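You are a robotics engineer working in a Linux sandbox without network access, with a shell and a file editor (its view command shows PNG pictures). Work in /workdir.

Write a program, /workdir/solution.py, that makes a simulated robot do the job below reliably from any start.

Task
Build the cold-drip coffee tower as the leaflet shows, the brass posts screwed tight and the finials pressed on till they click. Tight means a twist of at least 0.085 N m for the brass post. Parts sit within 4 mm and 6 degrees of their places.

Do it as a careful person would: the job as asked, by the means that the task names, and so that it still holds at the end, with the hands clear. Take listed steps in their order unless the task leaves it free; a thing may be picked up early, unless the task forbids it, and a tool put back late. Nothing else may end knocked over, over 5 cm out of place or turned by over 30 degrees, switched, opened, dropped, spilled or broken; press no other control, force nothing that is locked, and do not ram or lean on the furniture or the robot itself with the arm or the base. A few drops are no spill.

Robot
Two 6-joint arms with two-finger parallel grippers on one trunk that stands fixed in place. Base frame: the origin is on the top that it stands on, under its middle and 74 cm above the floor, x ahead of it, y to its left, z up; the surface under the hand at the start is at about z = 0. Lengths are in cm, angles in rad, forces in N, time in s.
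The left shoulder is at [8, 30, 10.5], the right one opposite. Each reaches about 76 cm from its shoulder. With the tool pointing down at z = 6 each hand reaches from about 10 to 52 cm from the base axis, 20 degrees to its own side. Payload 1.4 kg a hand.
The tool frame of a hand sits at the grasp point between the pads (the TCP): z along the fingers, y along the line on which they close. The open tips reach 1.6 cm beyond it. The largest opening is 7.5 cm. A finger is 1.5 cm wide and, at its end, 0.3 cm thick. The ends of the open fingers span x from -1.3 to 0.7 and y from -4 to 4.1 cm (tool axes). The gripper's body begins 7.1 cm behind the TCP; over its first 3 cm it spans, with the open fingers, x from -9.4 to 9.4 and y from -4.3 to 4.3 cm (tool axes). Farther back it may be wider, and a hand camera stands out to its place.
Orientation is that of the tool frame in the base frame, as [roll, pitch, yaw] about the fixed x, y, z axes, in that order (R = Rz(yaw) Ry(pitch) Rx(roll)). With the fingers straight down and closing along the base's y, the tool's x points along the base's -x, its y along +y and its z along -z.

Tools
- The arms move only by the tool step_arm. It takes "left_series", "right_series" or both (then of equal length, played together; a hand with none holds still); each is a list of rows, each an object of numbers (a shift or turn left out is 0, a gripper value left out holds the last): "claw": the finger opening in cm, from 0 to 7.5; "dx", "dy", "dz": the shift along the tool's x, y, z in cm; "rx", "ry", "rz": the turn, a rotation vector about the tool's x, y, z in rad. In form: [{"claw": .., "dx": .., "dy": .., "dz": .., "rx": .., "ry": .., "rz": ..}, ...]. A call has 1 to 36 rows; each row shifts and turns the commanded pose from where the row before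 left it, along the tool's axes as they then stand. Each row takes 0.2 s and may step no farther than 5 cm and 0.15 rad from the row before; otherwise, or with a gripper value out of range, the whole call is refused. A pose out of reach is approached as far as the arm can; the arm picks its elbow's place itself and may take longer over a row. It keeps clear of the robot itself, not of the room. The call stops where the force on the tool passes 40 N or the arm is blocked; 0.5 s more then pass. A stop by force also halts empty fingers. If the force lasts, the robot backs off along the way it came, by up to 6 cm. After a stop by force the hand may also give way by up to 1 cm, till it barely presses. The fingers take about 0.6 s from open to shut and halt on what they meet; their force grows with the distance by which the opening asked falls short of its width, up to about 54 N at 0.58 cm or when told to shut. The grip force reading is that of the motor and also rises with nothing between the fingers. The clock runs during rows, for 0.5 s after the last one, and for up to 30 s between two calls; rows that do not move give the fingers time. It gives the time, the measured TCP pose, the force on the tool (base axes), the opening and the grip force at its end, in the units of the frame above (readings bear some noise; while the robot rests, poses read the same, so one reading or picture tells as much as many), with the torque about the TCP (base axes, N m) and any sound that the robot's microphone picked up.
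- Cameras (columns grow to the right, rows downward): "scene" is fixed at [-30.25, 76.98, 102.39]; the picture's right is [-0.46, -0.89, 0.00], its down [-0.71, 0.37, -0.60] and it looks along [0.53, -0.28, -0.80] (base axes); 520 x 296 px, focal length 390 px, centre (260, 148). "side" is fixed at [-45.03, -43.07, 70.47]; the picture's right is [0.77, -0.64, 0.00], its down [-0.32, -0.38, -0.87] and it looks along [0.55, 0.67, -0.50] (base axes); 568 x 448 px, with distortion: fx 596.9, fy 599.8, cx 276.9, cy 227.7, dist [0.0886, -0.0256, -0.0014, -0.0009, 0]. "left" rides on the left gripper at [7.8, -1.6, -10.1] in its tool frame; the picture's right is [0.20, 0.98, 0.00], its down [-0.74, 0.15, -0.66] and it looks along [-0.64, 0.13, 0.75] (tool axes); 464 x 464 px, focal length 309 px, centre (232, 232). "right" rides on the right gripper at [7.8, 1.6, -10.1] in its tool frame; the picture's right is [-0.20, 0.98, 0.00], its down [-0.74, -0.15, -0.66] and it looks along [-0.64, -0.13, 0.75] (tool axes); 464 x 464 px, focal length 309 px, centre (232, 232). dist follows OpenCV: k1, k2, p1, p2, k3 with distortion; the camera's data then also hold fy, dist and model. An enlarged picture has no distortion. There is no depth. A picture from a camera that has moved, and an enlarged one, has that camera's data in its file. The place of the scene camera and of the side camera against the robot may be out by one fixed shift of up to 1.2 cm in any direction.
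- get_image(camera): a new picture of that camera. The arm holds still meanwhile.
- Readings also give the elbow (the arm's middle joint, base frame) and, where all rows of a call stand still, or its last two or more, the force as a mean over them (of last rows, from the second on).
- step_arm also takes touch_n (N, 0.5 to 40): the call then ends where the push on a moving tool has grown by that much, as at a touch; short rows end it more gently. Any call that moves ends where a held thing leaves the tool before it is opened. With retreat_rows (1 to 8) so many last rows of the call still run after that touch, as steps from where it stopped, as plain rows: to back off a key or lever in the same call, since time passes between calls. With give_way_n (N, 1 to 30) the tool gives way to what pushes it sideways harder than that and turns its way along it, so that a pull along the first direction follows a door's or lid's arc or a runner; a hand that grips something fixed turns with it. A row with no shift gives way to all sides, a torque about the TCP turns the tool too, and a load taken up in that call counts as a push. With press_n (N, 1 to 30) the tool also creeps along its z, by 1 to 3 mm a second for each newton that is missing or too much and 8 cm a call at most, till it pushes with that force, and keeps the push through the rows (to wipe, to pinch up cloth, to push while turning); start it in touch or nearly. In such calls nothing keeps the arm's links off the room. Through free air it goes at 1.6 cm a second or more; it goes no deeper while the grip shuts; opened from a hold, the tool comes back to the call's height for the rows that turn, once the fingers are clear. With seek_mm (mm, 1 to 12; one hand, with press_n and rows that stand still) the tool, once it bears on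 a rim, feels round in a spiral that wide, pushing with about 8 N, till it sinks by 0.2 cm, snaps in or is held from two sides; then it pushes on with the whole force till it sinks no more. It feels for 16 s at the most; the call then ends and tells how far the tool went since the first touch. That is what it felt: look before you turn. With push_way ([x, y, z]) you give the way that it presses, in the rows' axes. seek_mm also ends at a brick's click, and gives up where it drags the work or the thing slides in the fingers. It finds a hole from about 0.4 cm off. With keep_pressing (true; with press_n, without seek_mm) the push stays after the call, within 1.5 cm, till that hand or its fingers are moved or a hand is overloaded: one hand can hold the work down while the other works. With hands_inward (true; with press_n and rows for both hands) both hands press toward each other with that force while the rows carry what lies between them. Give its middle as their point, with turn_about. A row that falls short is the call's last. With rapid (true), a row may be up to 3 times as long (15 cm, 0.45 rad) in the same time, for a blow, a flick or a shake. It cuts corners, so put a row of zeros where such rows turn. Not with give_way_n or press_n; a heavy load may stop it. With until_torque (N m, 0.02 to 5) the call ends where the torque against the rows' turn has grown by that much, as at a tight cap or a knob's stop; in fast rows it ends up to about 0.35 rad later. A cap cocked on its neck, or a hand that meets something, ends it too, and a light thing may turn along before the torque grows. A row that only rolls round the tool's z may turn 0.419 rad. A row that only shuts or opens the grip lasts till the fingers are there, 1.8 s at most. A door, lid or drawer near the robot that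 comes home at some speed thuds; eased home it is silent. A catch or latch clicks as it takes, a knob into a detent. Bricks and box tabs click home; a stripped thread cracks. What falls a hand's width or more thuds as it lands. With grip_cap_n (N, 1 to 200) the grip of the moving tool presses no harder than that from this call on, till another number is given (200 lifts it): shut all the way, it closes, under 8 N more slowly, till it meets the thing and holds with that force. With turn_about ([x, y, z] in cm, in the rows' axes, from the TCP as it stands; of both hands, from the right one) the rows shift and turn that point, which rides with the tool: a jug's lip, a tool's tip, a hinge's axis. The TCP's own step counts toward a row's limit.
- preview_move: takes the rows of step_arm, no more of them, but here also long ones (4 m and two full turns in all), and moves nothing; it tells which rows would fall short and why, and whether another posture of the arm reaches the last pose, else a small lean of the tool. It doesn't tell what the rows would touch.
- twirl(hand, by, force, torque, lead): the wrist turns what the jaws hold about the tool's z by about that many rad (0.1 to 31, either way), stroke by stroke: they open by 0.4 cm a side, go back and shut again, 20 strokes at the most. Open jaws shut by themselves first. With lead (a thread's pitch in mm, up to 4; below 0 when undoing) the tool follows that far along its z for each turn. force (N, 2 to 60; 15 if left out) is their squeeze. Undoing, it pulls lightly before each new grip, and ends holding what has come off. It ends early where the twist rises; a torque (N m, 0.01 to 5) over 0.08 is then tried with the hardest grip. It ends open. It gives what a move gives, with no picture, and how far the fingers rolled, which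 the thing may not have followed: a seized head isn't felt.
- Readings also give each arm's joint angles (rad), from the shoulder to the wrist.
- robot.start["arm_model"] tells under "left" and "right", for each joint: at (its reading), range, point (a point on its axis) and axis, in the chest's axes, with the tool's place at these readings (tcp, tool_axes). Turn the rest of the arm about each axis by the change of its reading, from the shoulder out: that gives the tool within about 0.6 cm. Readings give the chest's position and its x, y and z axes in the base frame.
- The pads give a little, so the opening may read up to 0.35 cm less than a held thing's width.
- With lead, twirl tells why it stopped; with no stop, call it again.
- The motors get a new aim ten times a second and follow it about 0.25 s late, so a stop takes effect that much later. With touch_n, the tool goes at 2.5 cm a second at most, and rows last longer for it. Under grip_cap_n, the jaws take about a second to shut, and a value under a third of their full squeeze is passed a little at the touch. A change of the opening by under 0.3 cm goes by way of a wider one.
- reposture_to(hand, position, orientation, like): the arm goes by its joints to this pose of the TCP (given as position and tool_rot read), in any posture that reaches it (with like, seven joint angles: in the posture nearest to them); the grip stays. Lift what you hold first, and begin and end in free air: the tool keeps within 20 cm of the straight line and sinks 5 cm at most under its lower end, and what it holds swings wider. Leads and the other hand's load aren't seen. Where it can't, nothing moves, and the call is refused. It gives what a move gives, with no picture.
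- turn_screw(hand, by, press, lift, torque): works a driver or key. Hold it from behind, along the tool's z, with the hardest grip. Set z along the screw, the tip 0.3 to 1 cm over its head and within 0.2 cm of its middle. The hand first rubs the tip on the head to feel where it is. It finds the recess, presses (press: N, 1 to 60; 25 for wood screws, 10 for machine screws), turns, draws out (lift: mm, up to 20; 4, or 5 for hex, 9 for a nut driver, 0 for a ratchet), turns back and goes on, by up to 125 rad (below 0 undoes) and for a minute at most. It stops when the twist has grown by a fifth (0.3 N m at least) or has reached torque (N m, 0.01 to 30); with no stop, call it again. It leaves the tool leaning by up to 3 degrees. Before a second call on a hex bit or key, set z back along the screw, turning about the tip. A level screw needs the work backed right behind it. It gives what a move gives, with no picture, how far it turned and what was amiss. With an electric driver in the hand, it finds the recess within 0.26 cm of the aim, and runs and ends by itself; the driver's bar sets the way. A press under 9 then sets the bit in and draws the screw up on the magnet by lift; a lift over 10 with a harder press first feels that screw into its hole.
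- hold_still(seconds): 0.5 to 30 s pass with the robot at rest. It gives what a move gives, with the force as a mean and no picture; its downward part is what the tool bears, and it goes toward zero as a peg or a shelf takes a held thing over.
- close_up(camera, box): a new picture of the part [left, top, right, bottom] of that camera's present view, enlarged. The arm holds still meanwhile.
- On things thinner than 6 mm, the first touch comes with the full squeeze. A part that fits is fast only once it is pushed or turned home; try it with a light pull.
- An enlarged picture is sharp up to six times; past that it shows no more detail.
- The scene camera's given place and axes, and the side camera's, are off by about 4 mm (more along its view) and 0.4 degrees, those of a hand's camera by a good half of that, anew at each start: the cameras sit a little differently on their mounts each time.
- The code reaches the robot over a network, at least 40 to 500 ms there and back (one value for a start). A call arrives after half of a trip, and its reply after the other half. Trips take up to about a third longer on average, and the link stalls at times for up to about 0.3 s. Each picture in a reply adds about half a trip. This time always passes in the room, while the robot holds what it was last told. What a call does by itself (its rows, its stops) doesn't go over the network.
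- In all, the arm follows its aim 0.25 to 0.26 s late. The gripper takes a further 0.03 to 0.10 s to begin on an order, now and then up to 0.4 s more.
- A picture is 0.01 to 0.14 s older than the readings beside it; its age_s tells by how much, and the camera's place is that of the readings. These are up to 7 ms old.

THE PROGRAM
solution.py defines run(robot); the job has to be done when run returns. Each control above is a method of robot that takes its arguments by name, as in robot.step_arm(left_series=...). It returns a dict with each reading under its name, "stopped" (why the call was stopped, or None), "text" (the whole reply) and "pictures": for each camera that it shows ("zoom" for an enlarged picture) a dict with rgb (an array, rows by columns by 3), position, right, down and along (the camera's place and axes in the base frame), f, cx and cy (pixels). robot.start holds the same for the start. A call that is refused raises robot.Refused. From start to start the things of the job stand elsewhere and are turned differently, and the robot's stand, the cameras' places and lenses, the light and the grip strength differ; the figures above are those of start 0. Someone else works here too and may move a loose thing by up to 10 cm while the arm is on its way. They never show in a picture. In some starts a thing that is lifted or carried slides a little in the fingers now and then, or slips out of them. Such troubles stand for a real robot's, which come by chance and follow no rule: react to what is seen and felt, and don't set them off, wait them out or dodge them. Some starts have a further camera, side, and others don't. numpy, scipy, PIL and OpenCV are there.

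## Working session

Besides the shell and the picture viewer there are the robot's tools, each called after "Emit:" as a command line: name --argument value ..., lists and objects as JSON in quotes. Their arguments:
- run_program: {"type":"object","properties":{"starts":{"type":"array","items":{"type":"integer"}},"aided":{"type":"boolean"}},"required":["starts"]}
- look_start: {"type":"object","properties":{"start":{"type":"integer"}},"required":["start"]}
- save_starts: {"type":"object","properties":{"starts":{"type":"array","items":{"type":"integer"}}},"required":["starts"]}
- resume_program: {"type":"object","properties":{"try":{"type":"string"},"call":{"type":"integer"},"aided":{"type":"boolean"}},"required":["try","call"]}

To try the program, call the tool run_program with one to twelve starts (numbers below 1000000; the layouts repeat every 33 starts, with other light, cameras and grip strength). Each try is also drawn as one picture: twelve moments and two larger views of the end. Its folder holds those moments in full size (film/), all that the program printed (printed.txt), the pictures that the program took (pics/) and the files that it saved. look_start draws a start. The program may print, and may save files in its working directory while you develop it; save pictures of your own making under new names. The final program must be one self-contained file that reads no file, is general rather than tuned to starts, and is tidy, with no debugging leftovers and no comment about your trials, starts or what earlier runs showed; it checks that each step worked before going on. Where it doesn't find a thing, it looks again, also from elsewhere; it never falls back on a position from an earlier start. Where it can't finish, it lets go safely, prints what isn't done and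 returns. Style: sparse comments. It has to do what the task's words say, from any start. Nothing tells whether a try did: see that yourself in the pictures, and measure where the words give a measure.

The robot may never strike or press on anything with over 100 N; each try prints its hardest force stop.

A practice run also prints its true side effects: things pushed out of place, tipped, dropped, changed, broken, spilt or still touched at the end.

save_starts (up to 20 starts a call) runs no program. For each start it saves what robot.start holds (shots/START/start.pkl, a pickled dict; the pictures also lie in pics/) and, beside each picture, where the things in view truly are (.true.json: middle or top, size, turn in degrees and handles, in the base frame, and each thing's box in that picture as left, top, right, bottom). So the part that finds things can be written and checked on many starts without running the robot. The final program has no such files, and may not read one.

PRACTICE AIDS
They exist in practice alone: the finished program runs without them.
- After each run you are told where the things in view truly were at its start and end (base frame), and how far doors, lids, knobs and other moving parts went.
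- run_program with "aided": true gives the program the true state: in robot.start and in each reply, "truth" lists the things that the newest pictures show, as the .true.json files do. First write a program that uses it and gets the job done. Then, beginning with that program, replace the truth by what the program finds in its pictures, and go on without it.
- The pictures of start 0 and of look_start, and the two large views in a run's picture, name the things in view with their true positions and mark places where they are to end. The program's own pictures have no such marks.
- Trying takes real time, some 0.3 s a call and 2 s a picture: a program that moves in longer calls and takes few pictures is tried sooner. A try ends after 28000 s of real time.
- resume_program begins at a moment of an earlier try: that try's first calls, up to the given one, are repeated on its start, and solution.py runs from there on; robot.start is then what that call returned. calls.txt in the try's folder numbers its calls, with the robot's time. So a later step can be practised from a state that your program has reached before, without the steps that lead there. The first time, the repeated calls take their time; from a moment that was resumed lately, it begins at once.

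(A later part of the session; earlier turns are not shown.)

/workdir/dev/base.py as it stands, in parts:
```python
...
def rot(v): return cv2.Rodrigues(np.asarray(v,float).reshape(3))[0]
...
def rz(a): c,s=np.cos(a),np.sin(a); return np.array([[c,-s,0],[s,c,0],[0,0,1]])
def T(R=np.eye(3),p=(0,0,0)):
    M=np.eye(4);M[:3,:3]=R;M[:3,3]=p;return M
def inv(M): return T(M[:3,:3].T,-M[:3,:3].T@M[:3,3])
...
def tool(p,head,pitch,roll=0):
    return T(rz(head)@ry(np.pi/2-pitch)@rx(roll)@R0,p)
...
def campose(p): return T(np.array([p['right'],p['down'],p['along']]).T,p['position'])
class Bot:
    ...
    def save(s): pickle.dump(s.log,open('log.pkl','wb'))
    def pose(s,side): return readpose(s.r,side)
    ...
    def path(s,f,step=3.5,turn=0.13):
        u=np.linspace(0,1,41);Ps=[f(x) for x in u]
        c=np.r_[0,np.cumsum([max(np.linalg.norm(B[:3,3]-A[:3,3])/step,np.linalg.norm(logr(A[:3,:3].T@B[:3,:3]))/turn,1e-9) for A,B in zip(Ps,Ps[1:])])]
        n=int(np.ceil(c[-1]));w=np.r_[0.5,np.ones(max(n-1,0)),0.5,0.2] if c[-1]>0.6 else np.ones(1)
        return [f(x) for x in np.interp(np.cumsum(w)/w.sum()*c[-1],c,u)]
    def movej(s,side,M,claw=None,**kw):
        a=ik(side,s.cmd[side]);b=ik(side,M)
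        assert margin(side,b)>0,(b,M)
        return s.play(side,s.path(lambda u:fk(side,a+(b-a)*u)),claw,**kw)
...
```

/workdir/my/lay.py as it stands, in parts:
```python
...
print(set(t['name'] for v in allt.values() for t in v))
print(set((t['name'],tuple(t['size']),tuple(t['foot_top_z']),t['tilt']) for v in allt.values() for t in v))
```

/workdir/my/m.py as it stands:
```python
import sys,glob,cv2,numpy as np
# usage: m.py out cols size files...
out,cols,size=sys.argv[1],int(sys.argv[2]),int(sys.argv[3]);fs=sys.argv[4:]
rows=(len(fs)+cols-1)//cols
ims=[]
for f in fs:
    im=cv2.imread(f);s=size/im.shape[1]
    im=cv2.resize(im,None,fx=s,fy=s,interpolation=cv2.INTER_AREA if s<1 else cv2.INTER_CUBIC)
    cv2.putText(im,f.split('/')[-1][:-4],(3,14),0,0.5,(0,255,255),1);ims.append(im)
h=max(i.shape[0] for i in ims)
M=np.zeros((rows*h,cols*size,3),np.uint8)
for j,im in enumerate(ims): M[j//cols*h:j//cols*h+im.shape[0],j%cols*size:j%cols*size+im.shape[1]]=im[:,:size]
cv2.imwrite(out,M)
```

View /workdir/my/a.png

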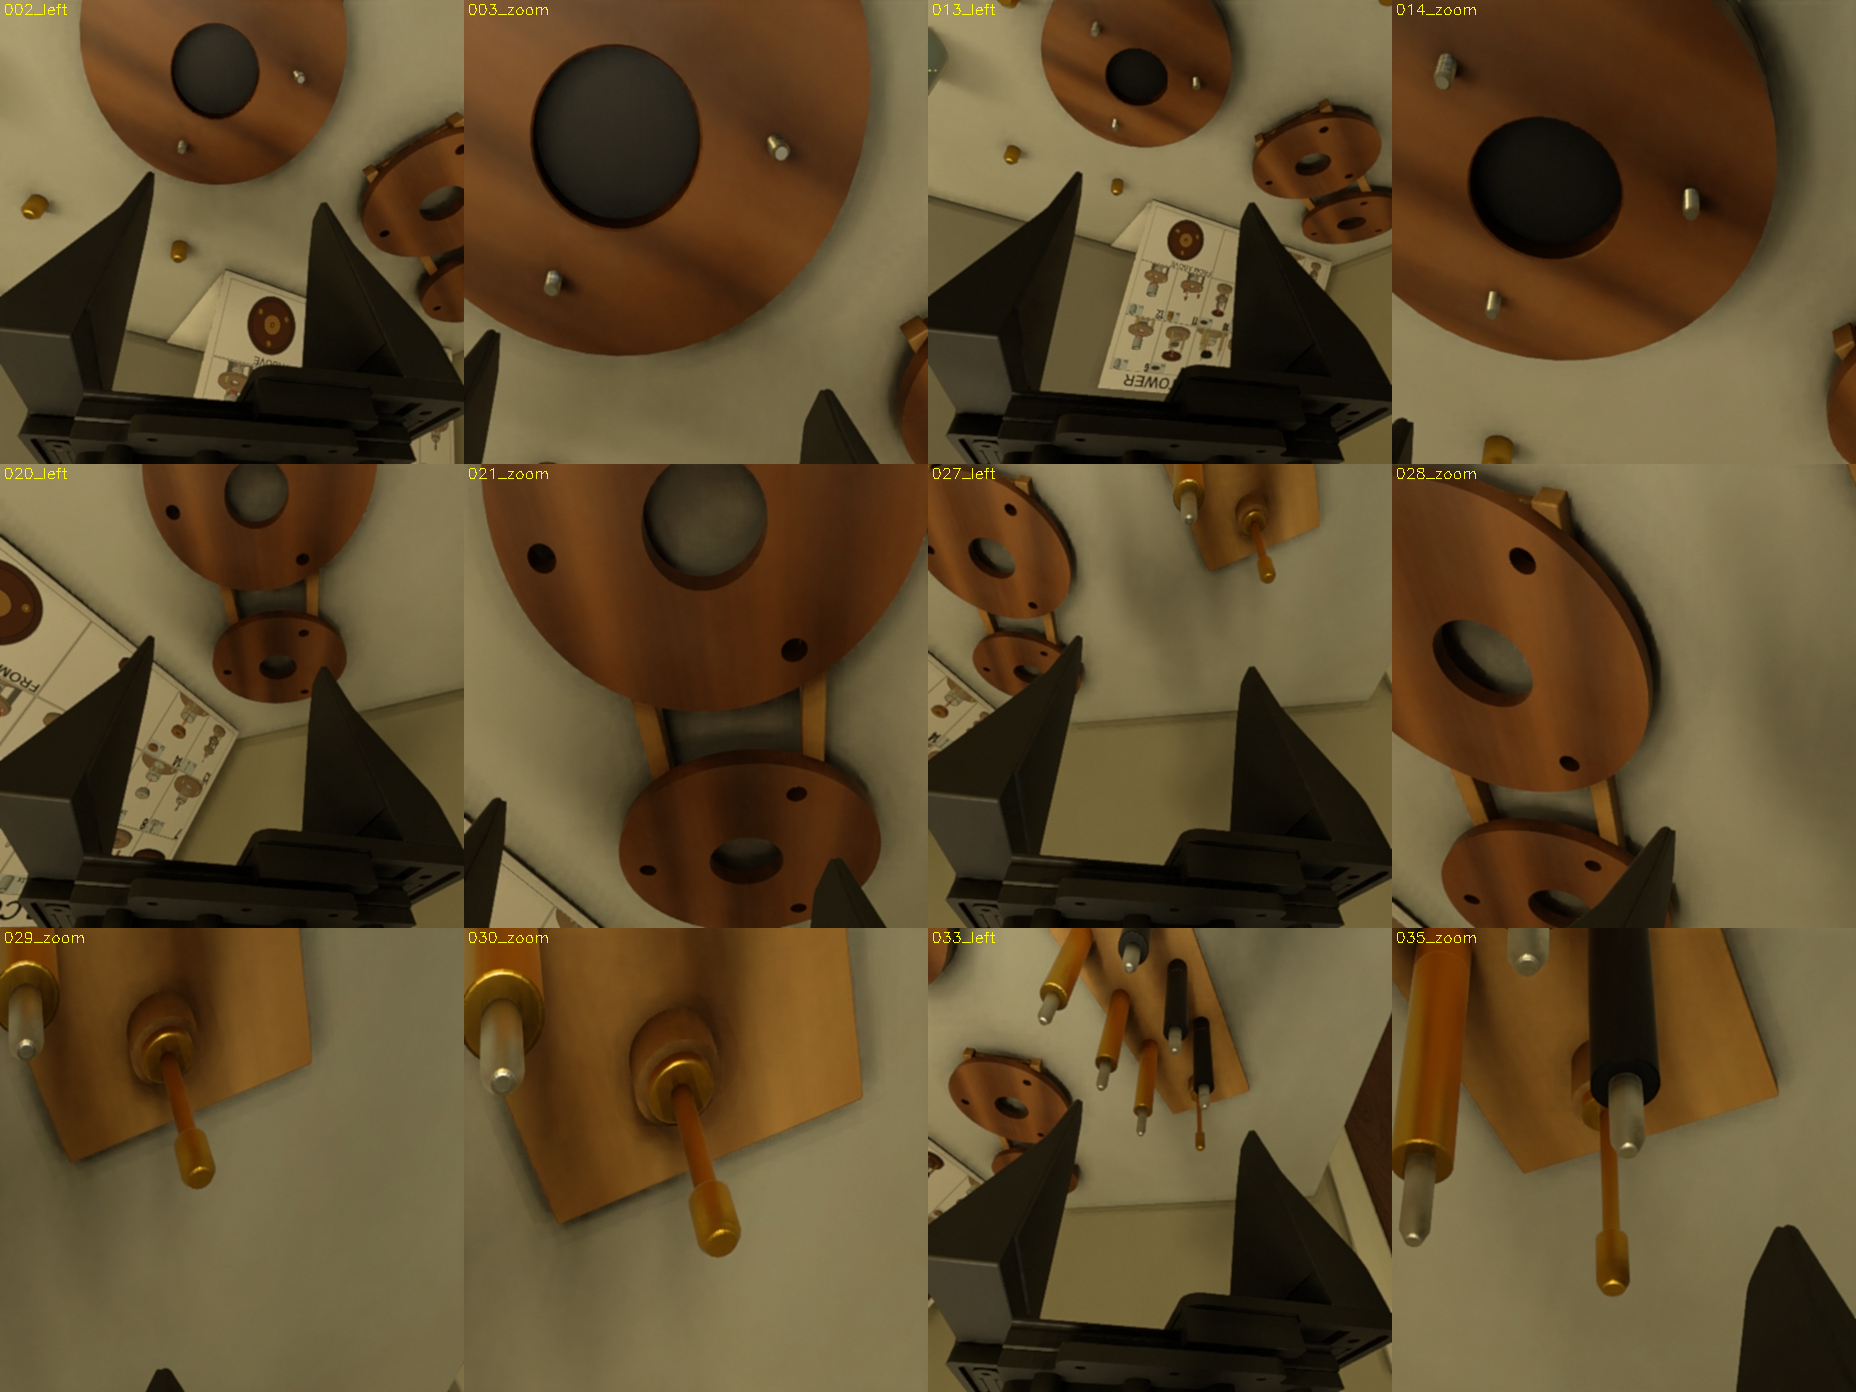

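View /workdir/my/b.png

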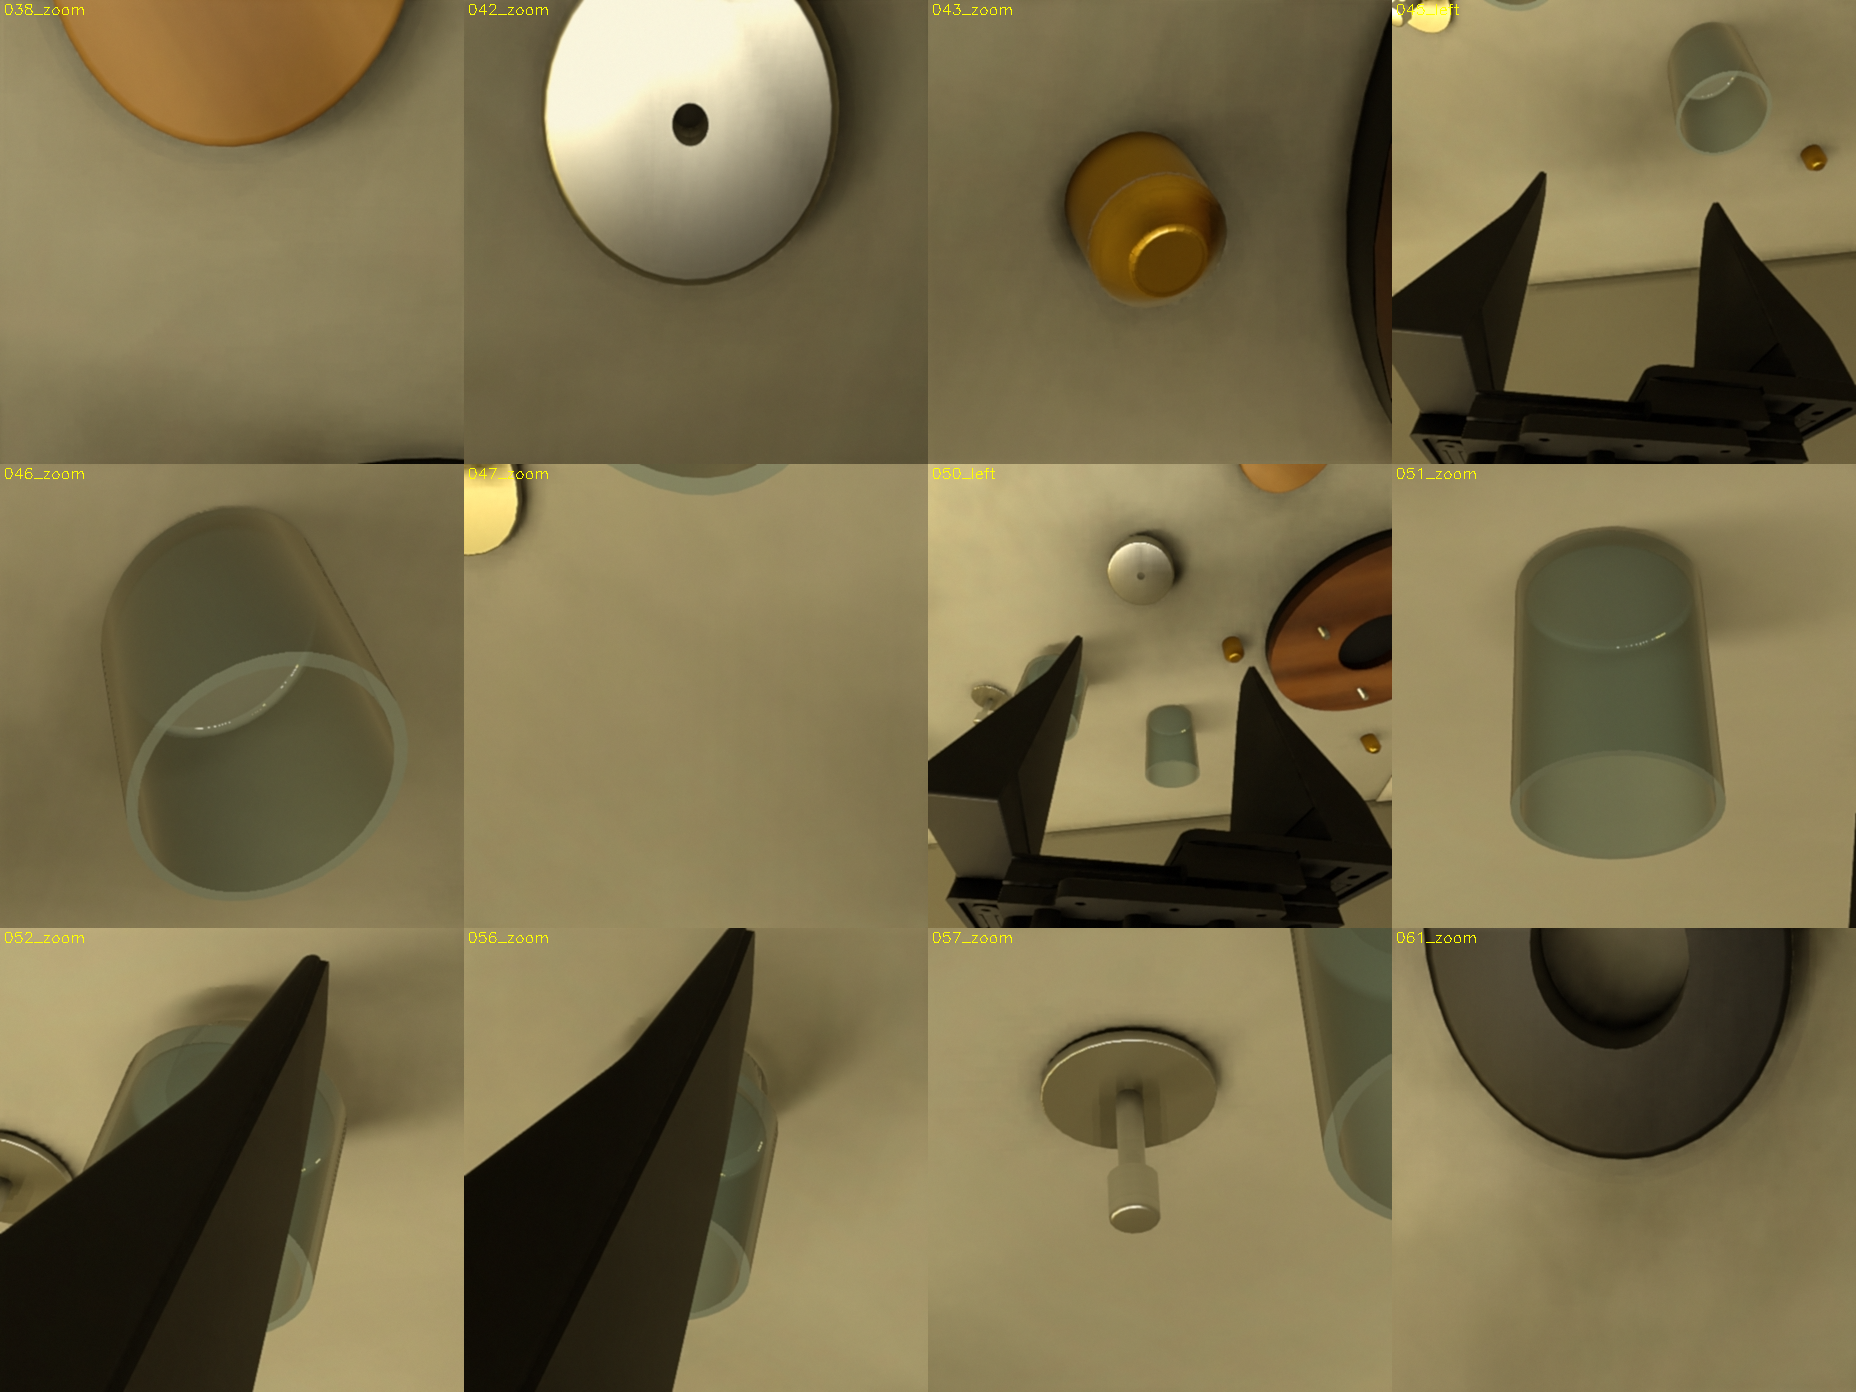

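```bash
cd /workdir; cat > dev/tour2.py <<'E'
def run(robot):
    b=Bot(robot)
    t0=time.time()
    M=tool([20,48,35],0.9,1.0);b.movej('left',tool(b.pose('left')[:3,3]+[0,0,12],0,0.6));b.movej('left',M)
    pic=robot.start['pictures']['side']
    seen=set()
    for t in robot.start['truth']:
        if t['name'] in seen: continue
        seen.add(t['name'])
        X=np.array(t['centre'])
        c=(X-pic['position'])@np.array([pic['right'],pic['down'],pic['along']]).T
        x=c[:2]/c[2];r2=x@x;x=x*(1+pic['dist'][0]*r2+pic['dist'][1]*r2*r2)
        u,v=x*[pic['f'],pic['fy']]+[pic['cx'],pic['cy']]
        u=np.clip(u,47,568-47);v=np.clip(v,37,448-37)
        b.pic('side',[u-47,v-37,u+47,v+37],tag=t['name'])
    b.save()
    print(t0,time.time())
E
cat dev/base.py dev/tour2.py > solution.py
```

```text
(no output)
```

Emit:
run_program --starts '[0,14,26]' --aided true

```text
start 0: the program ran to its end; ended at 9 s after 14 calls; force stops 0; side effects: none; picture: runs/007_start0/film.png
truly, at the start (base frame, cm): tall glass beaker middle [45.0, 17.7, 3.7], turned -52.0 degrees; beaker collar middle [9.2, 7.0, 0.9], turned -1.0 degrees; narrow coffee glass middle [24.2, -3.6, 3.3], turned 74.0 degrees; stemmed steel filter middle [36.9, -0.5, 1.9], turned -89.0 degrees; steel drip spreader middle [26.6, 19.1, 0.9], turned -132.0 degrees; wide water glass middle [34.6, 8.7, 3.6], turned -28.0 degrees; wooden water lid middle [20.7, 29.1, 0.9], turned 51.0 degrees; brass drip valve middle [13.1, 60.9, 5.8], turned -75.0 degrees; round deck middle [36.1, 60.1, 1.9], turned -111.0 degrees; round deck middle [42.1, 76.0, 1.9], turned -111.0 degrees; black post middle [14.9, 43.3, 6.3], turned -75.0 degrees; black post middle [13.5, 48.6,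 6.3], turned -75.0 degrees; black post middle [12.1, 53.9, 6.3], turned -75.0 degrees; brass post middle [20.3, 44.8, 6.7], turned -75.0 degrees; brass finial middle [35.5, 25.3, 1.1], turned -102.0 degrees; brass post middle [18.9, 50.1, 6.7], turned -75.0 degrees
truly, at the end (base frame, cm): tall glass beaker middle [45.0, 17.7, 3.7], turned -52.0 degrees; beaker collar middle [9.2, 7.0, 0.9], turned -1.0 degrees; narrow coffee glass middle [24.2, -3.6, 3.3], turned 74.0 degrees; stemmed steel filter middle [36.9, -0.5, 1.9], turned -89.0 degrees; steel drip spreader middle [26.6, 19.1, 0.9], turned -132.0 degrees; wide water glass middle [34.6, 8.7, 3.6], turned -28.0 degrees; wooden water lid middle [20.7, 29.1, 0.9], turned 51.0 degrees; brass drip valve middle [13.1, 60.9, 5.8], turned -75.0 degrees; round deck middle [36.1, 60.1, 1.9], turned -111.0 degrees; round deck middle [42.1, 76.0, 1.9], turned -111.0 degrees; black post middle [14.9, 43.3, 6.3], turned -75.0 degrees; black post middle [13.5, 48.6, 6.3], turned -75.0 degrees; black post middle [12.1, 53.9, 6.3], turned -75.0 degrees; brass post middle [20.3, 44.8, 6.7], turned -75.0 degrees; brass finial middle [35.5, 25.3, 1.1], turned -102.0 degrees; brass post middle [18.9, 50.1, 6.7], turned -75.0 degrees
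1797867553.5987175 1797867578.4913244

start 14: the program ran to its end; ended at 6 s after 13 calls; force stops 0; side effects: none; picture: runs/007_start14/film.png
truly, at the start (base frame, cm): tall glass beaker middle [42.3, -1.9, 3.7], turned 118.0 degrees; beaker collar middle [13.6, -9.6, 0.9], turned -100.0 degrees; narrow coffee glass middle [11.4, 6.4, 3.3], turned 170.0 degrees; stemmed steel filter middle [51.1, -13.6, 1.9], turned 55.0 degrees; steel drip spreader middle [33.7, -18.2, 0.9], turned 115.0 degrees; wide water glass middle [51.9, 5.6, 3.6], turned 35.0 degrees; wooden water lid middle [32.3, -1.6, 0.9], turned -33.0 degrees; round deck middle [41.2, 38.8, 1.9], turned -96.0 degrees; round deck middle [43.0, 55.7, 1.9], turned -96.0 degrees; black post middle [22.2, 33.6, 6.3], turned -75.0 degrees; black post middle [20.8, 38.9, 6.3], turned -75.0 degrees; black post middle [19.4, 44.3, 6.3], turned -75.0 degrees; brass post middle [27.6, 35.1, 6.7], turned -75.0 degrees; brass finial middle [48.0, 15.5, 1.1], turned 44.0 degrees; brass post middle [26.2, 40.4, 6.7], turned -75.0 degrees; brass finial middle [19.1, 25.1, 1.1], turned 81.0 degrees
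truly, at the end (base frame, cm): tall glass beaker middle [42.3, -1.9, 3.7], turned 118.0 degrees; beaker collar middle [13.6, -9.6, 0.9], turned -100.0 degrees; narrow coffee glass middle [11.4, 6.4, 3.3], turned 170.0 degrees; stemmed steel filter middle [51.1, -13.6, 1.9], turned 55.0 degrees; steel drip spreader middle [33.7, -18.2, 0.9], turned 115.0 degrees; wide water glass middle [51.9, 5.6, 3.6], turned 35.0 degrees; wooden water lid middle [32.3, -1.6, 0.9], turned -33.0 degrees; round deck middle [41.2, 38.8, 1.9], turned -96.0 degrees; round deck middle [43.0, 55.7, 1.9], turned -96.0 degrees; black post middle [22.2, 33.6, 6.3], turned -75.0 degrees; black post middle [20.8, 38.9, 6.3], turned -75.0 degrees; black post middle [19.4, 44.3, 6.3], turned -75.0 degrees; brass post middle [27.6, 35.1, 6.7], turned -75.0 degrees; brass finial middle [48.0, 15.5, 1.1], turned 44.0 degrees; brass post middle [26.2, 40.4, 6.7], turned -75.0 degrees; brass finial middle [19.1, 25.1, 1.1], turned 81.0 degrees
1797867554.027153 1797867574.433064

start 26: the program ran to its end; ended at 11 s after 14 calls; force stops 0; side effects: none; picture: runs/007_start26/film.png
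truly, at the start (base frame, cm): tall glass beaker middle [51.7, -40.0, 3.7], turned 72.0 degrees; beaker collar middle [6.0, -10.0, 0.9], turned 102.0 degrees; narrow coffee glass middle [45.3, -11.1, 3.3], turned 102.0 degrees; stemmed steel filter middle [31.4, -36.2, 1.9], turned 128.0 degrees; steel drip spreader middle [48.9, -25.9, 0.9], turned 149.0 degrees; wide water glass middle [37.4, -49.4, 3.6], turned -22.0 degrees; wooden water lid middle [18.1, -38.9, 0.9], turned -160.0 degrees; brass drip valve middle [24.1, 24.9, 5.8], turned -92.0 degrees; round deck middle [39.1, 9.3, 1.9], turned -89.0 degrees; round deck middle [38.9, 26.3, 1.9], turned -89.0 degrees; black post middle [20.7, 7.6, 6.3], turned -92.0 degrees; black post middle [20.9, 13.0, 6.3], turned -92.0 degrees; black post middle [21.1, 18.5, 6.3], turned -92.0 degrees; brass post middle [26.3, 7.3, 6.7], turned -92.0 degrees; brass post middle [26.5, 12.8, 6.7], turned -92.0 degrees; brass finial middle [14.3, -3.5, 1.1], turned -73.0 degrees
truly, at the end (base frame, cm): tall glass beaker middle [51.7, -40.0, 3.7], turned 72.0 degrees; beaker collar middle [6.0, -10.0, 0.9], turned 102.0 degrees; narrow coffee glass middle [45.3, -11.1, 3.3], turned 102.0 degrees; stemmed steel filter middle [31.4, -36.2, 1.9], turned 128.0 degrees; steel drip spreader middle [48.9, -25.9, 0.9], turned 149.0 degrees; wide water glass middle [37.4, -49.4, 3.6], turned -22.0 degrees; wooden water lid middle [18.1, -38.9, 0.9], turned -160.0 degrees; brass drip valve middle [24.1, 24.9, 5.8], turned -92.0 degrees; round deck middle [39.1, 9.3, 1.9], turned -89.0 degrees; round deck middle [38.9, 26.3, 1.9], turned -89.0 degrees; black post middle [20.7, 7.6, 6.3], turned -92.0 degrees; black post middle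 [20.9, 13.0, 6.3], turned -92.0 degrees; black post middle [21.1, 18.5, 6.3], turned -92.0 degrees; brass post middle [26.3, 7.3, 6.7], turned -92.0 degrees; brass post middle [26.5, 12.8, 6.7], turned -92.0 degrees; brass finial middle [14.3, -3.5, 1.1], turned -73.0 degrees
1797867554.5338573 1797867581.1614006
```

```bash
cd /workdir; ls runs; P=runs/007_start0/pics; python3 my/m.py my/a.png 4 480 $P/*zoom.png
```

```text
003_start1
004_start0
005_start0
006_start0
007_start0
007_start14
007_start26
```

View /workdir/my/a.png

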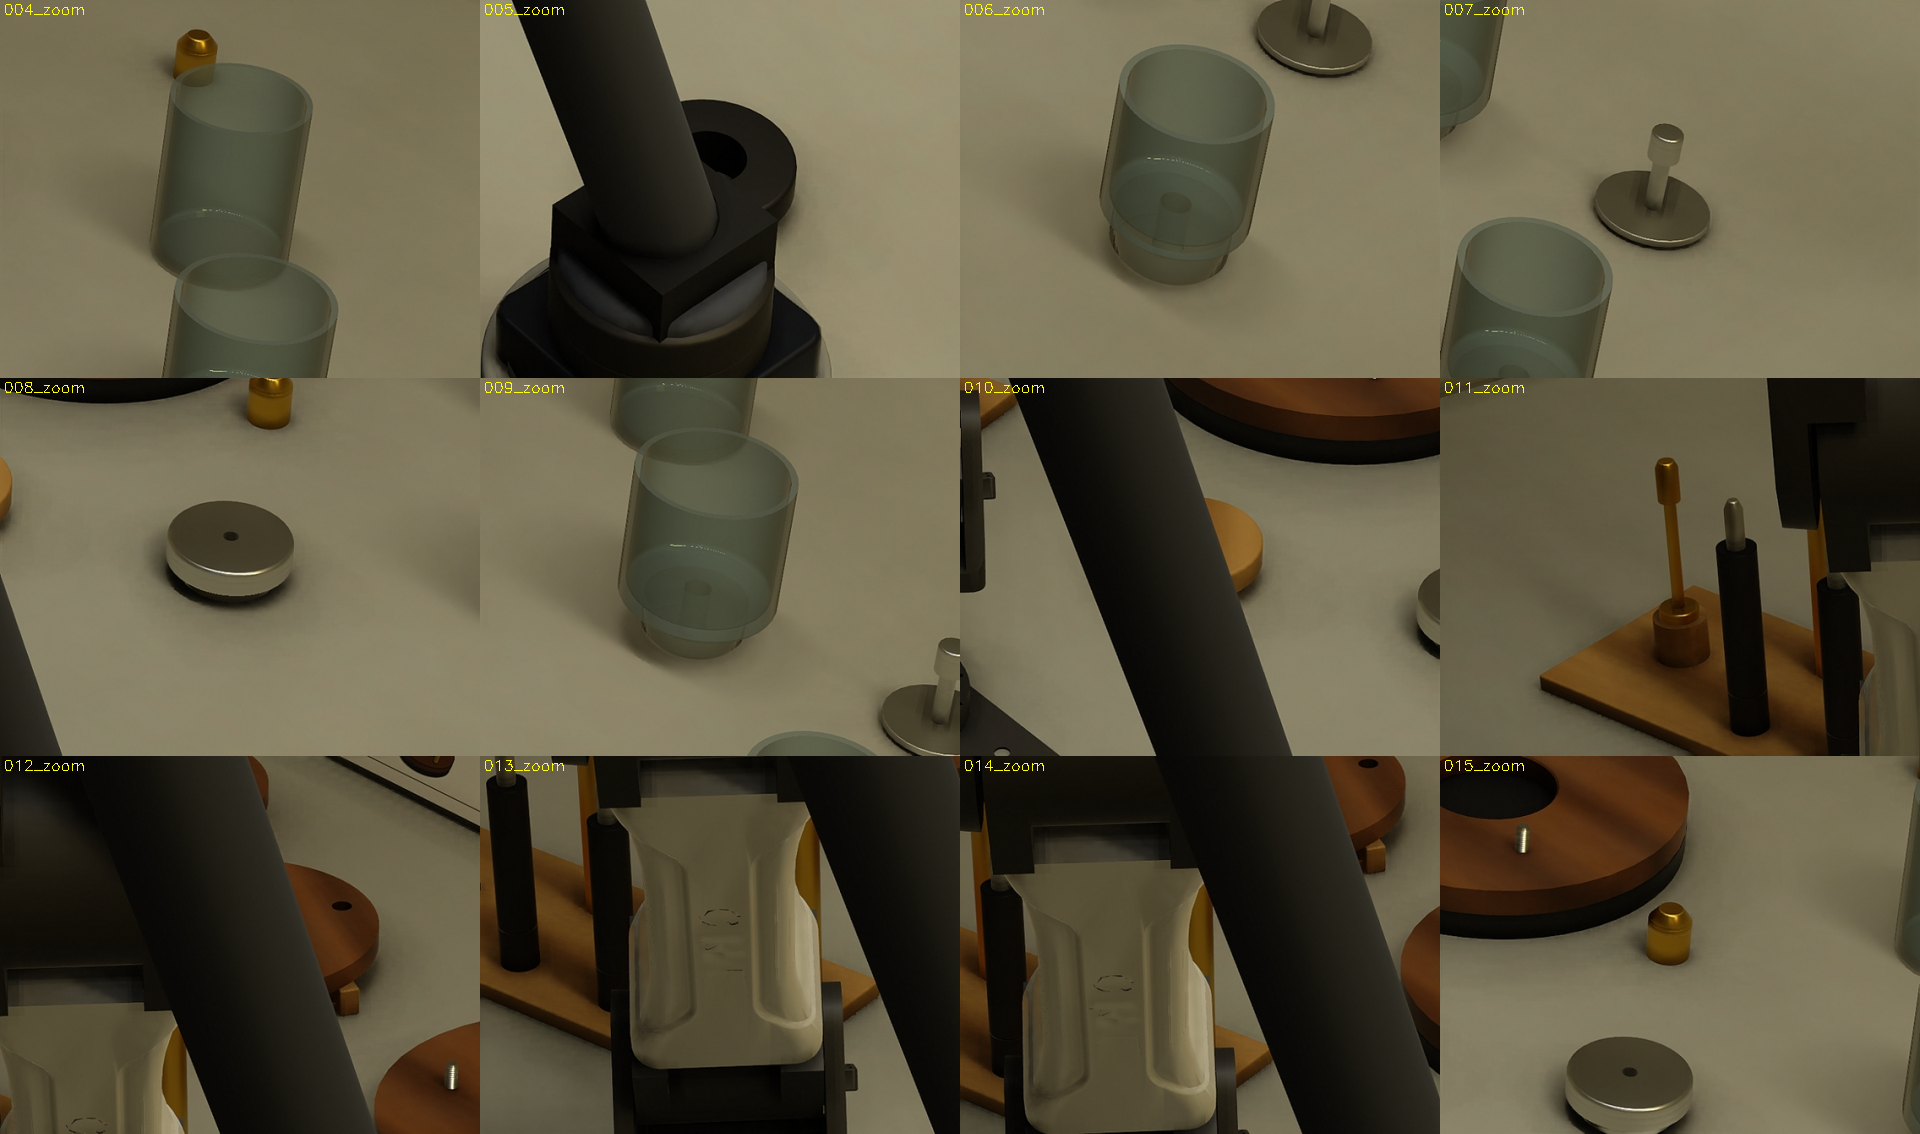

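```bash
cd /workdir; cat > dev/geo.py <<'E'
import sys;sys.path.insert(0,'/workdir/dev')
from base import *
import json,glob
G=dict(baseR=8.5,baseH=2.2,rubH=1.0,pockR=2.9,bolt=5.6,studR=0.3,studH=3.6,
 deckR=7.0,deckH=1.0,deckBore=2.0,deckHole=0.5,
 postR=0.85,brassH=9.6,blackH=8.8,tipR=0.4,tipTaper=0.7,tipR2=0.22,
 vFlR=0.9,vFl0=1.7,vFl1=2.1,vStem=0.25,vKnob0=7.4,vKnobR=0.45,vTap=0.5,vR2=0.3,
 finR=0.9,finH=1.5,finR2=0.5,
 bkR=2.8,bkBore=2.5,nR=2.4,nBore=2.15,nFoot=1.5,nFootR=1.9,wR=2.9,wBore=2.65,wFoot=1.5,wFootR=1.9,
 colR=2.8,colBore=1.2,colPlug=0.7,colPlugR=2.4,sprR=2.4,sprBore=0.3,sprPlug=0.7,sprPlugR=2.0,lidR=2.9,lidBore=0.7,lidPlug=0.7,lidPlugR=2.5,
 filR=2.0,filH=0.3,filStem=0.3,filKnob0=2.6,filKnobR=0.55)
try: G.update(json.load(open('/workdir/dev/geo.json')))
except Exception: pass
def shapes(G):
    g=type('g',(),G);S={}
    ring=[(g.bolt*np.cos(a),g.bolt*np.sin(a)) for a in np.arange(3)*2*np.pi/3]
    # x,y,z0,z1,r0,r1,bore,edges: b bottom,t top,s sides,i bore top
    S['base']=[(0,0,0,g.rubH,g.baseR,g.baseR,0,'b'),(0,0,g.rubH,g.baseH,g.baseR,g.baseR,g.pockR,'btsij')]+[(x,y,g.baseH,g.studH,g.studR,g.studR,0,'st') for x,y in ring]
    S['deck']=[(0,0,0,g.deckH,g.deckR,g.deckR,g.deckBore,'btsij')]+[(x,y,g.deckH,g.deckH,g.deckHole,g.deckHole,0,'t') for x,y in ring]
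    for n,h,H in(('brass',g.brassH,11.8),('black',g.blackH,11.0)):
        S[n]=[(0,0,0,h,g.postR,g.postR,0,'bts'),(0,0,h,H-g.tipTaper,g.tipR,g.tipR,0,'bs'),(0,0,H-g.tipTaper,H,g.tipR,g.tipR2,0,'ts')]
    S['valve']=[(0,0,g.vFl0,g.vFl1,g.vFlR,g.vFlR,0,'tb'),(0,0,g.vFl1,g.vKnob0,g.vStem,g.vStem,0,'s'),(0,0,g.vKnob0,9.4-g.vTap,g.vKnobR,g.vKnobR,0,'bs'),(0,0,9.4-g.vTap,9.4,g.vKnobR,g.vR2,0,'ts')]
    S['finial']=[(0,0,0,g.finH,g.finR,g.finR,0,'bs'),(0,0,g.finH,2.2,g.finR,g.finR2,0,'ts')]
    S['beaker']=[(0,0,0,7.4,g.bkR,g.bkR,g.bkBore,'btsi')]
    S['narrow']=[(0,0,0,g.nFoot,g.nFootR,g.nFootR,0,'bs'),(0,0,g.nFoot,6.6,g.nR,g.nR,g.nBore,'btsi')]
    S['wide']=[(0,0,0,g.wFoot,g.wFootR,g.wFootR,0,'bs'),(0,0,g.wFoot,7.2,g.wR,g.wR,g.wBore,'btsi')]
    for n,k in(('collar','col'),('spreader','spr'),('lid','lid')):
        S[n]=[(0,0,0,G[k+'Plug'],G[k+'PlugR'],G[k+'PlugR'],0,'bs'),(0,0,G[k+'Plug'],1.7,G[k+'R'],G[k+'R'],G[k+'Bore'],'btsi')]
    S['filter']=[(0,0,0,g.filH,g.filR,g.filR,0,'bt'),(0,0,g.filH,g.filKnob0,g.filStem,g.filStem,0,'s'),(0,0,g.filKnob0,3.7,g.filKnobR,g.filKnobR,0,'bts')]
    return S
GLASS=('beaker','narrow','wide')
NAMES={'tall glass beaker':'beaker','beaker collar':'collar','narrow coffee glass':'narrow','stemmed steel filter':'filter','steel drip spreader':'spreader','wide water glass':'wide','wooden water lid':'lid','brass drip valve':'valve','round deck':'deck','black post':'black','brass post':'brass','brass finial':'finial'}
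def xf(M,X): return X@M[:3,:3].T+M[:3,3]
def point(sol,kind,a,u):
    x,y,z0,z1,r0,r1,bore,_=sol
    r,z={'b':(r0,z0),'t':(r1,z1),'i':(bore,z1),'j':(bore,z0),'s':(r0+(r1-r0)*u,z0+(z1-z0)*u)}[kind]
    return np.c_[x+r*np.cos(a),y+r*np.sin(a),z+0*a]
def samples(shape,c,f,gap=4):
    out=[]
    for k,sol in enumerate(shape):
        x,y,z0,z1,r0,r1,bore,E=sol
        d=c-[x,y,(z0+z1)/2];px=f/np.linalg.norm(d)
        for e in E:
            if e=='s':
                rho=np.hypot(*d[:2]);q=((r0+r1)/2+(r1-r0)/(z1-z0)*d[2])/rho
                if abs(q)>0.95: continue
                n=int(np.clip((z1-z0)*px*rho/np.linalg.norm(d)/gap,1,40));u=np.tile((np.arange(n)+.5)/n*.9+.05,2)
                a=np.arctan2(d[1],d[0])+np.repeat([-1,1],n)*np.arccos(q)
                X=point(sol,e,a,u);D=point(sol,e,a,u+.01)-X
            else:
                r={'b':r0,'t':r1}.get(e,bore);n=int(np.clip(6.3*r*px/gap,8,160));a=np.arange(n)*2*np.pi/n;u=0*a
                X=point(sol,e,a,u);D=np.c_[-np.sin(a),np.cos(a),0*a]*.01
            out.append((k,e,a,u,X,D))
    return out
def hidden(shape,X,c,m=0.03):
    h=np.zeros(len(X),bool);D=c-X
    for x,y,z0,z1,r0,r1,bore,_ in shape:
        if z1-z0<2*m: continue
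        P=X[:,:2]-[x,y];r=min(r0,r1)-m
        with np.errstate(all='ignore'):
            ta=(z0+m-X[:,2])/D[:,2];tb=(z1-m-X[:,2])/D[:,2]
            A=(D[:,:2]**2).sum(1);B=(P*D[:,:2]).sum(1);s=np.sqrt(B*B-A*((P*P).sum(1)-r*r))
            lo=np.maximum(np.maximum(np.minimum(ta,tb),(-B-s)/A),0);hi=np.minimum(np.minimum(np.maximum(ta,tb),(-B+s)/A),1)
            k=lo<hi
            if bore: k&=np.maximum(np.linalg.norm(P+D[:,:2]*lo[:,None],axis=1),np.linalg.norm(P+D[:,:2]*hi[:,None],axis=1))>bore+m
        h|=k
    return h
def load(path):
    p=json.load(open(path+'.json'));p['rgb']=cv2.imread(path+'.png')[:,:,::-1].copy();return p
def pj(p,Xc): return Xc[:,:2]/Xc[:,2:]*[p['f'],p.get('fy',p['f'])]+[p['cx'],p['cy']]
GRIP=[np.array(v,float) for v in ([[150,168],[157,172],[150,240],[112,400],[235,385],[255,362],[303,362],[312,210],[324,199],[356,245],[420,312],[470,385],[470,470],[-5,470],[-5,290],[115,208]],)]
def visible(p,C,bodies,S,gap=4,grip=None,only=None):
    out=[];h,w=p['rgb'].shape[:2]
    for i,(kind,M) in enumerate(bodies):
        if only is not None and i not in only: continue
        A=inv(C)@M;c=inv(A)[:3,3]
        sm=samples(S[kind],c,p['f'],gap)
        X=np.vstack([s[4] for s in sm]);D=np.vstack([s[5] for s in sm])
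        Xc=xf(A,X);u=pj(p,Xc);ok=(Xc[:,2]>2)&(u>4).all(1)&(u<[w-4,h-4]).all(1)
        if not ok.any(): continue
        t=pj(p,xf(A,X+D))-u;t/=np.linalg.norm(t,axis=1)[:,None]+1e-12
        for kj,Mj in bodies:
            if kj in GLASS and Mj is not M: continue
            B=inv(Mj)@M;hh=hidden(S[kj] if kj not in GLASS else [s[:6]+(0,'') for s in S[kj]],xf(B,X),xf(B,c[None])[0]);ok&=~hh
        if grip is not None:
            u0=(u-[p['cx'],p['cy']])/p['f']*309.4+232
            ok&=np.array([cv2.pointPolygonTest(grip.astype(np.float32),(float(a),float(b)),True)<-3 for a,b in u0])
        meta=[(s[0],s[1],a,b) for s in sm for a,b in zip(s[2],s[3])]
        out.append((i,X[ok],u[ok],np.c_[-t[:,1],t[:,0]][ok],[m for m,o in zip(meta,ok) if o]))
    return out
def profile(p,u,n,L):
    im=p.setdefault('F',cv2.GaussianBlur(p['rgb'].astype(np.float32),(0,0),0.7))
    s=np.arange(-L-1,L+1.01,0.5);t=np.c_[n[:,1],-n[:,0]];acc=0
    for k in(-1.2,0,1.2):
        P=(u+k*t-0.5)[:,None]+s[None,:,None]*n[:,None]
        acc=acc+cv2.remap(im,P[...,0].astype(np.float32),P[...,1].astype(np.float32),cv2.INTER_LINEAR,borderMode=cv2.BORDER_REPLICATE)/3
    g=np.linalg.norm(acc[:,2:]-acc[:,:-2],axis=2)
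    return s[1:-1],g
def edges(p,u,n,L):
    s,g=profile(p,u,n,L)
    pk=(g[:,1:-1]>=g[:,:-2])&(g[:,1:-1]>g[:,2:])
    sc=np.where(pk,np.minimum(g[:,1:-1],12)*np.exp(-.5*(s[1:-1]/(L*.6))**2),0)
    k=sc.argmax(1)+1;i=np.arange(len(u));a,b,c=g[i,k-1],g[i,k],g[i,k+1]
    return s[k]+0.25*(a-c)/np.minimum(a-2*b+c,-1e-6),np.where(sc.max(1)>0,b,0)
def shift(p,u,n,R):
    im=cv2.GaussianBlur(p['rgb'].astype(np.float32),(0,0),1.5)
    gx=cv2.Sobel(im,-1,1,0)/8;gy=cv2.Sobel(im,-1,0,1)/8;acc=np.zeros((2*R+1,2*R+1))
    k=np.round(np.arctan2(n[:,1],n[:,0])/np.pi*8).astype(int)%8
    for j in range(8):
        a=j*np.pi/8;along=np.linalg.norm(gx*np.cos(a)+gy*np.sin(a),axis=2);ac=np.linalg.norm(gy*np.cos(a)-gx*np.sin(a),axis=2)
        e=np.pad(np.maximum(along-ac,0)/(along+3),R)
        for x,y in np.floor(u[k==j]).astype(int): acc+=e[y:y+2*R+1,x:x+2*R+1]
    y,x=np.unravel_index(acc.argmax(),acc.shape);return np.array([x-R,y-R]),acc.max()/len(u)
def draw(p,vis,sc=2):
    im=cv2.resize(p['rgb'][:,:,::-1],None,fx=sc,fy=sc,interpolation=cv2.INTER_CUBIC).copy()
    im=np.clip(255*(im/255.)**0.75,0,255).astype(np.uint8)
    for v in vis:
        for x,y in v[2]: cv2.circle(im,(int((x*sc-.5)*16),int((y*sc-.5)*16)),12,(0,255,0),-1,cv2.LINE_AA,4)
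    return im
def twist(C,d): return C@T(rot(d[3:]),d[:3])
def world0():
    B=[]
    for t in json.load(open('/workdir/shots/0/pics/000_left.true.json'))['things']:
        B.append([NAMES[t['name']],T(rz(np.radians(t['yaw'])),[*t['centre'][:2],t['foot_top_z'][0]])])
    return B
E
cat > /tmp/t.py <<'E'
import sys;sys.path.insert(0,'/workdir/dev')
from geo import *
S=shapes(G);B=world0()
B.append(['base',T(rz(0.3),[34,37,0])])
ims=[]
for f in ['004_start0/pics/010_zoom','004_start0/pics/009_zoom','004_start0/pics/008_zoom','007_start0/pics/015_zoom']:
    p=load('runs/'+f);C=campose(p)
    vis=visible(p,C,B,S);ims.append(draw(p,vis,1.8)[:540,:936])
cv2.imwrite('my/a.png',np.vstack([np.hstack([i[:532] for i in ims[:2]]),np.hstack([i[:532] for i in ims[2:]])]))
E
python3 /tmp/t.py
```

```text
(no output)
```

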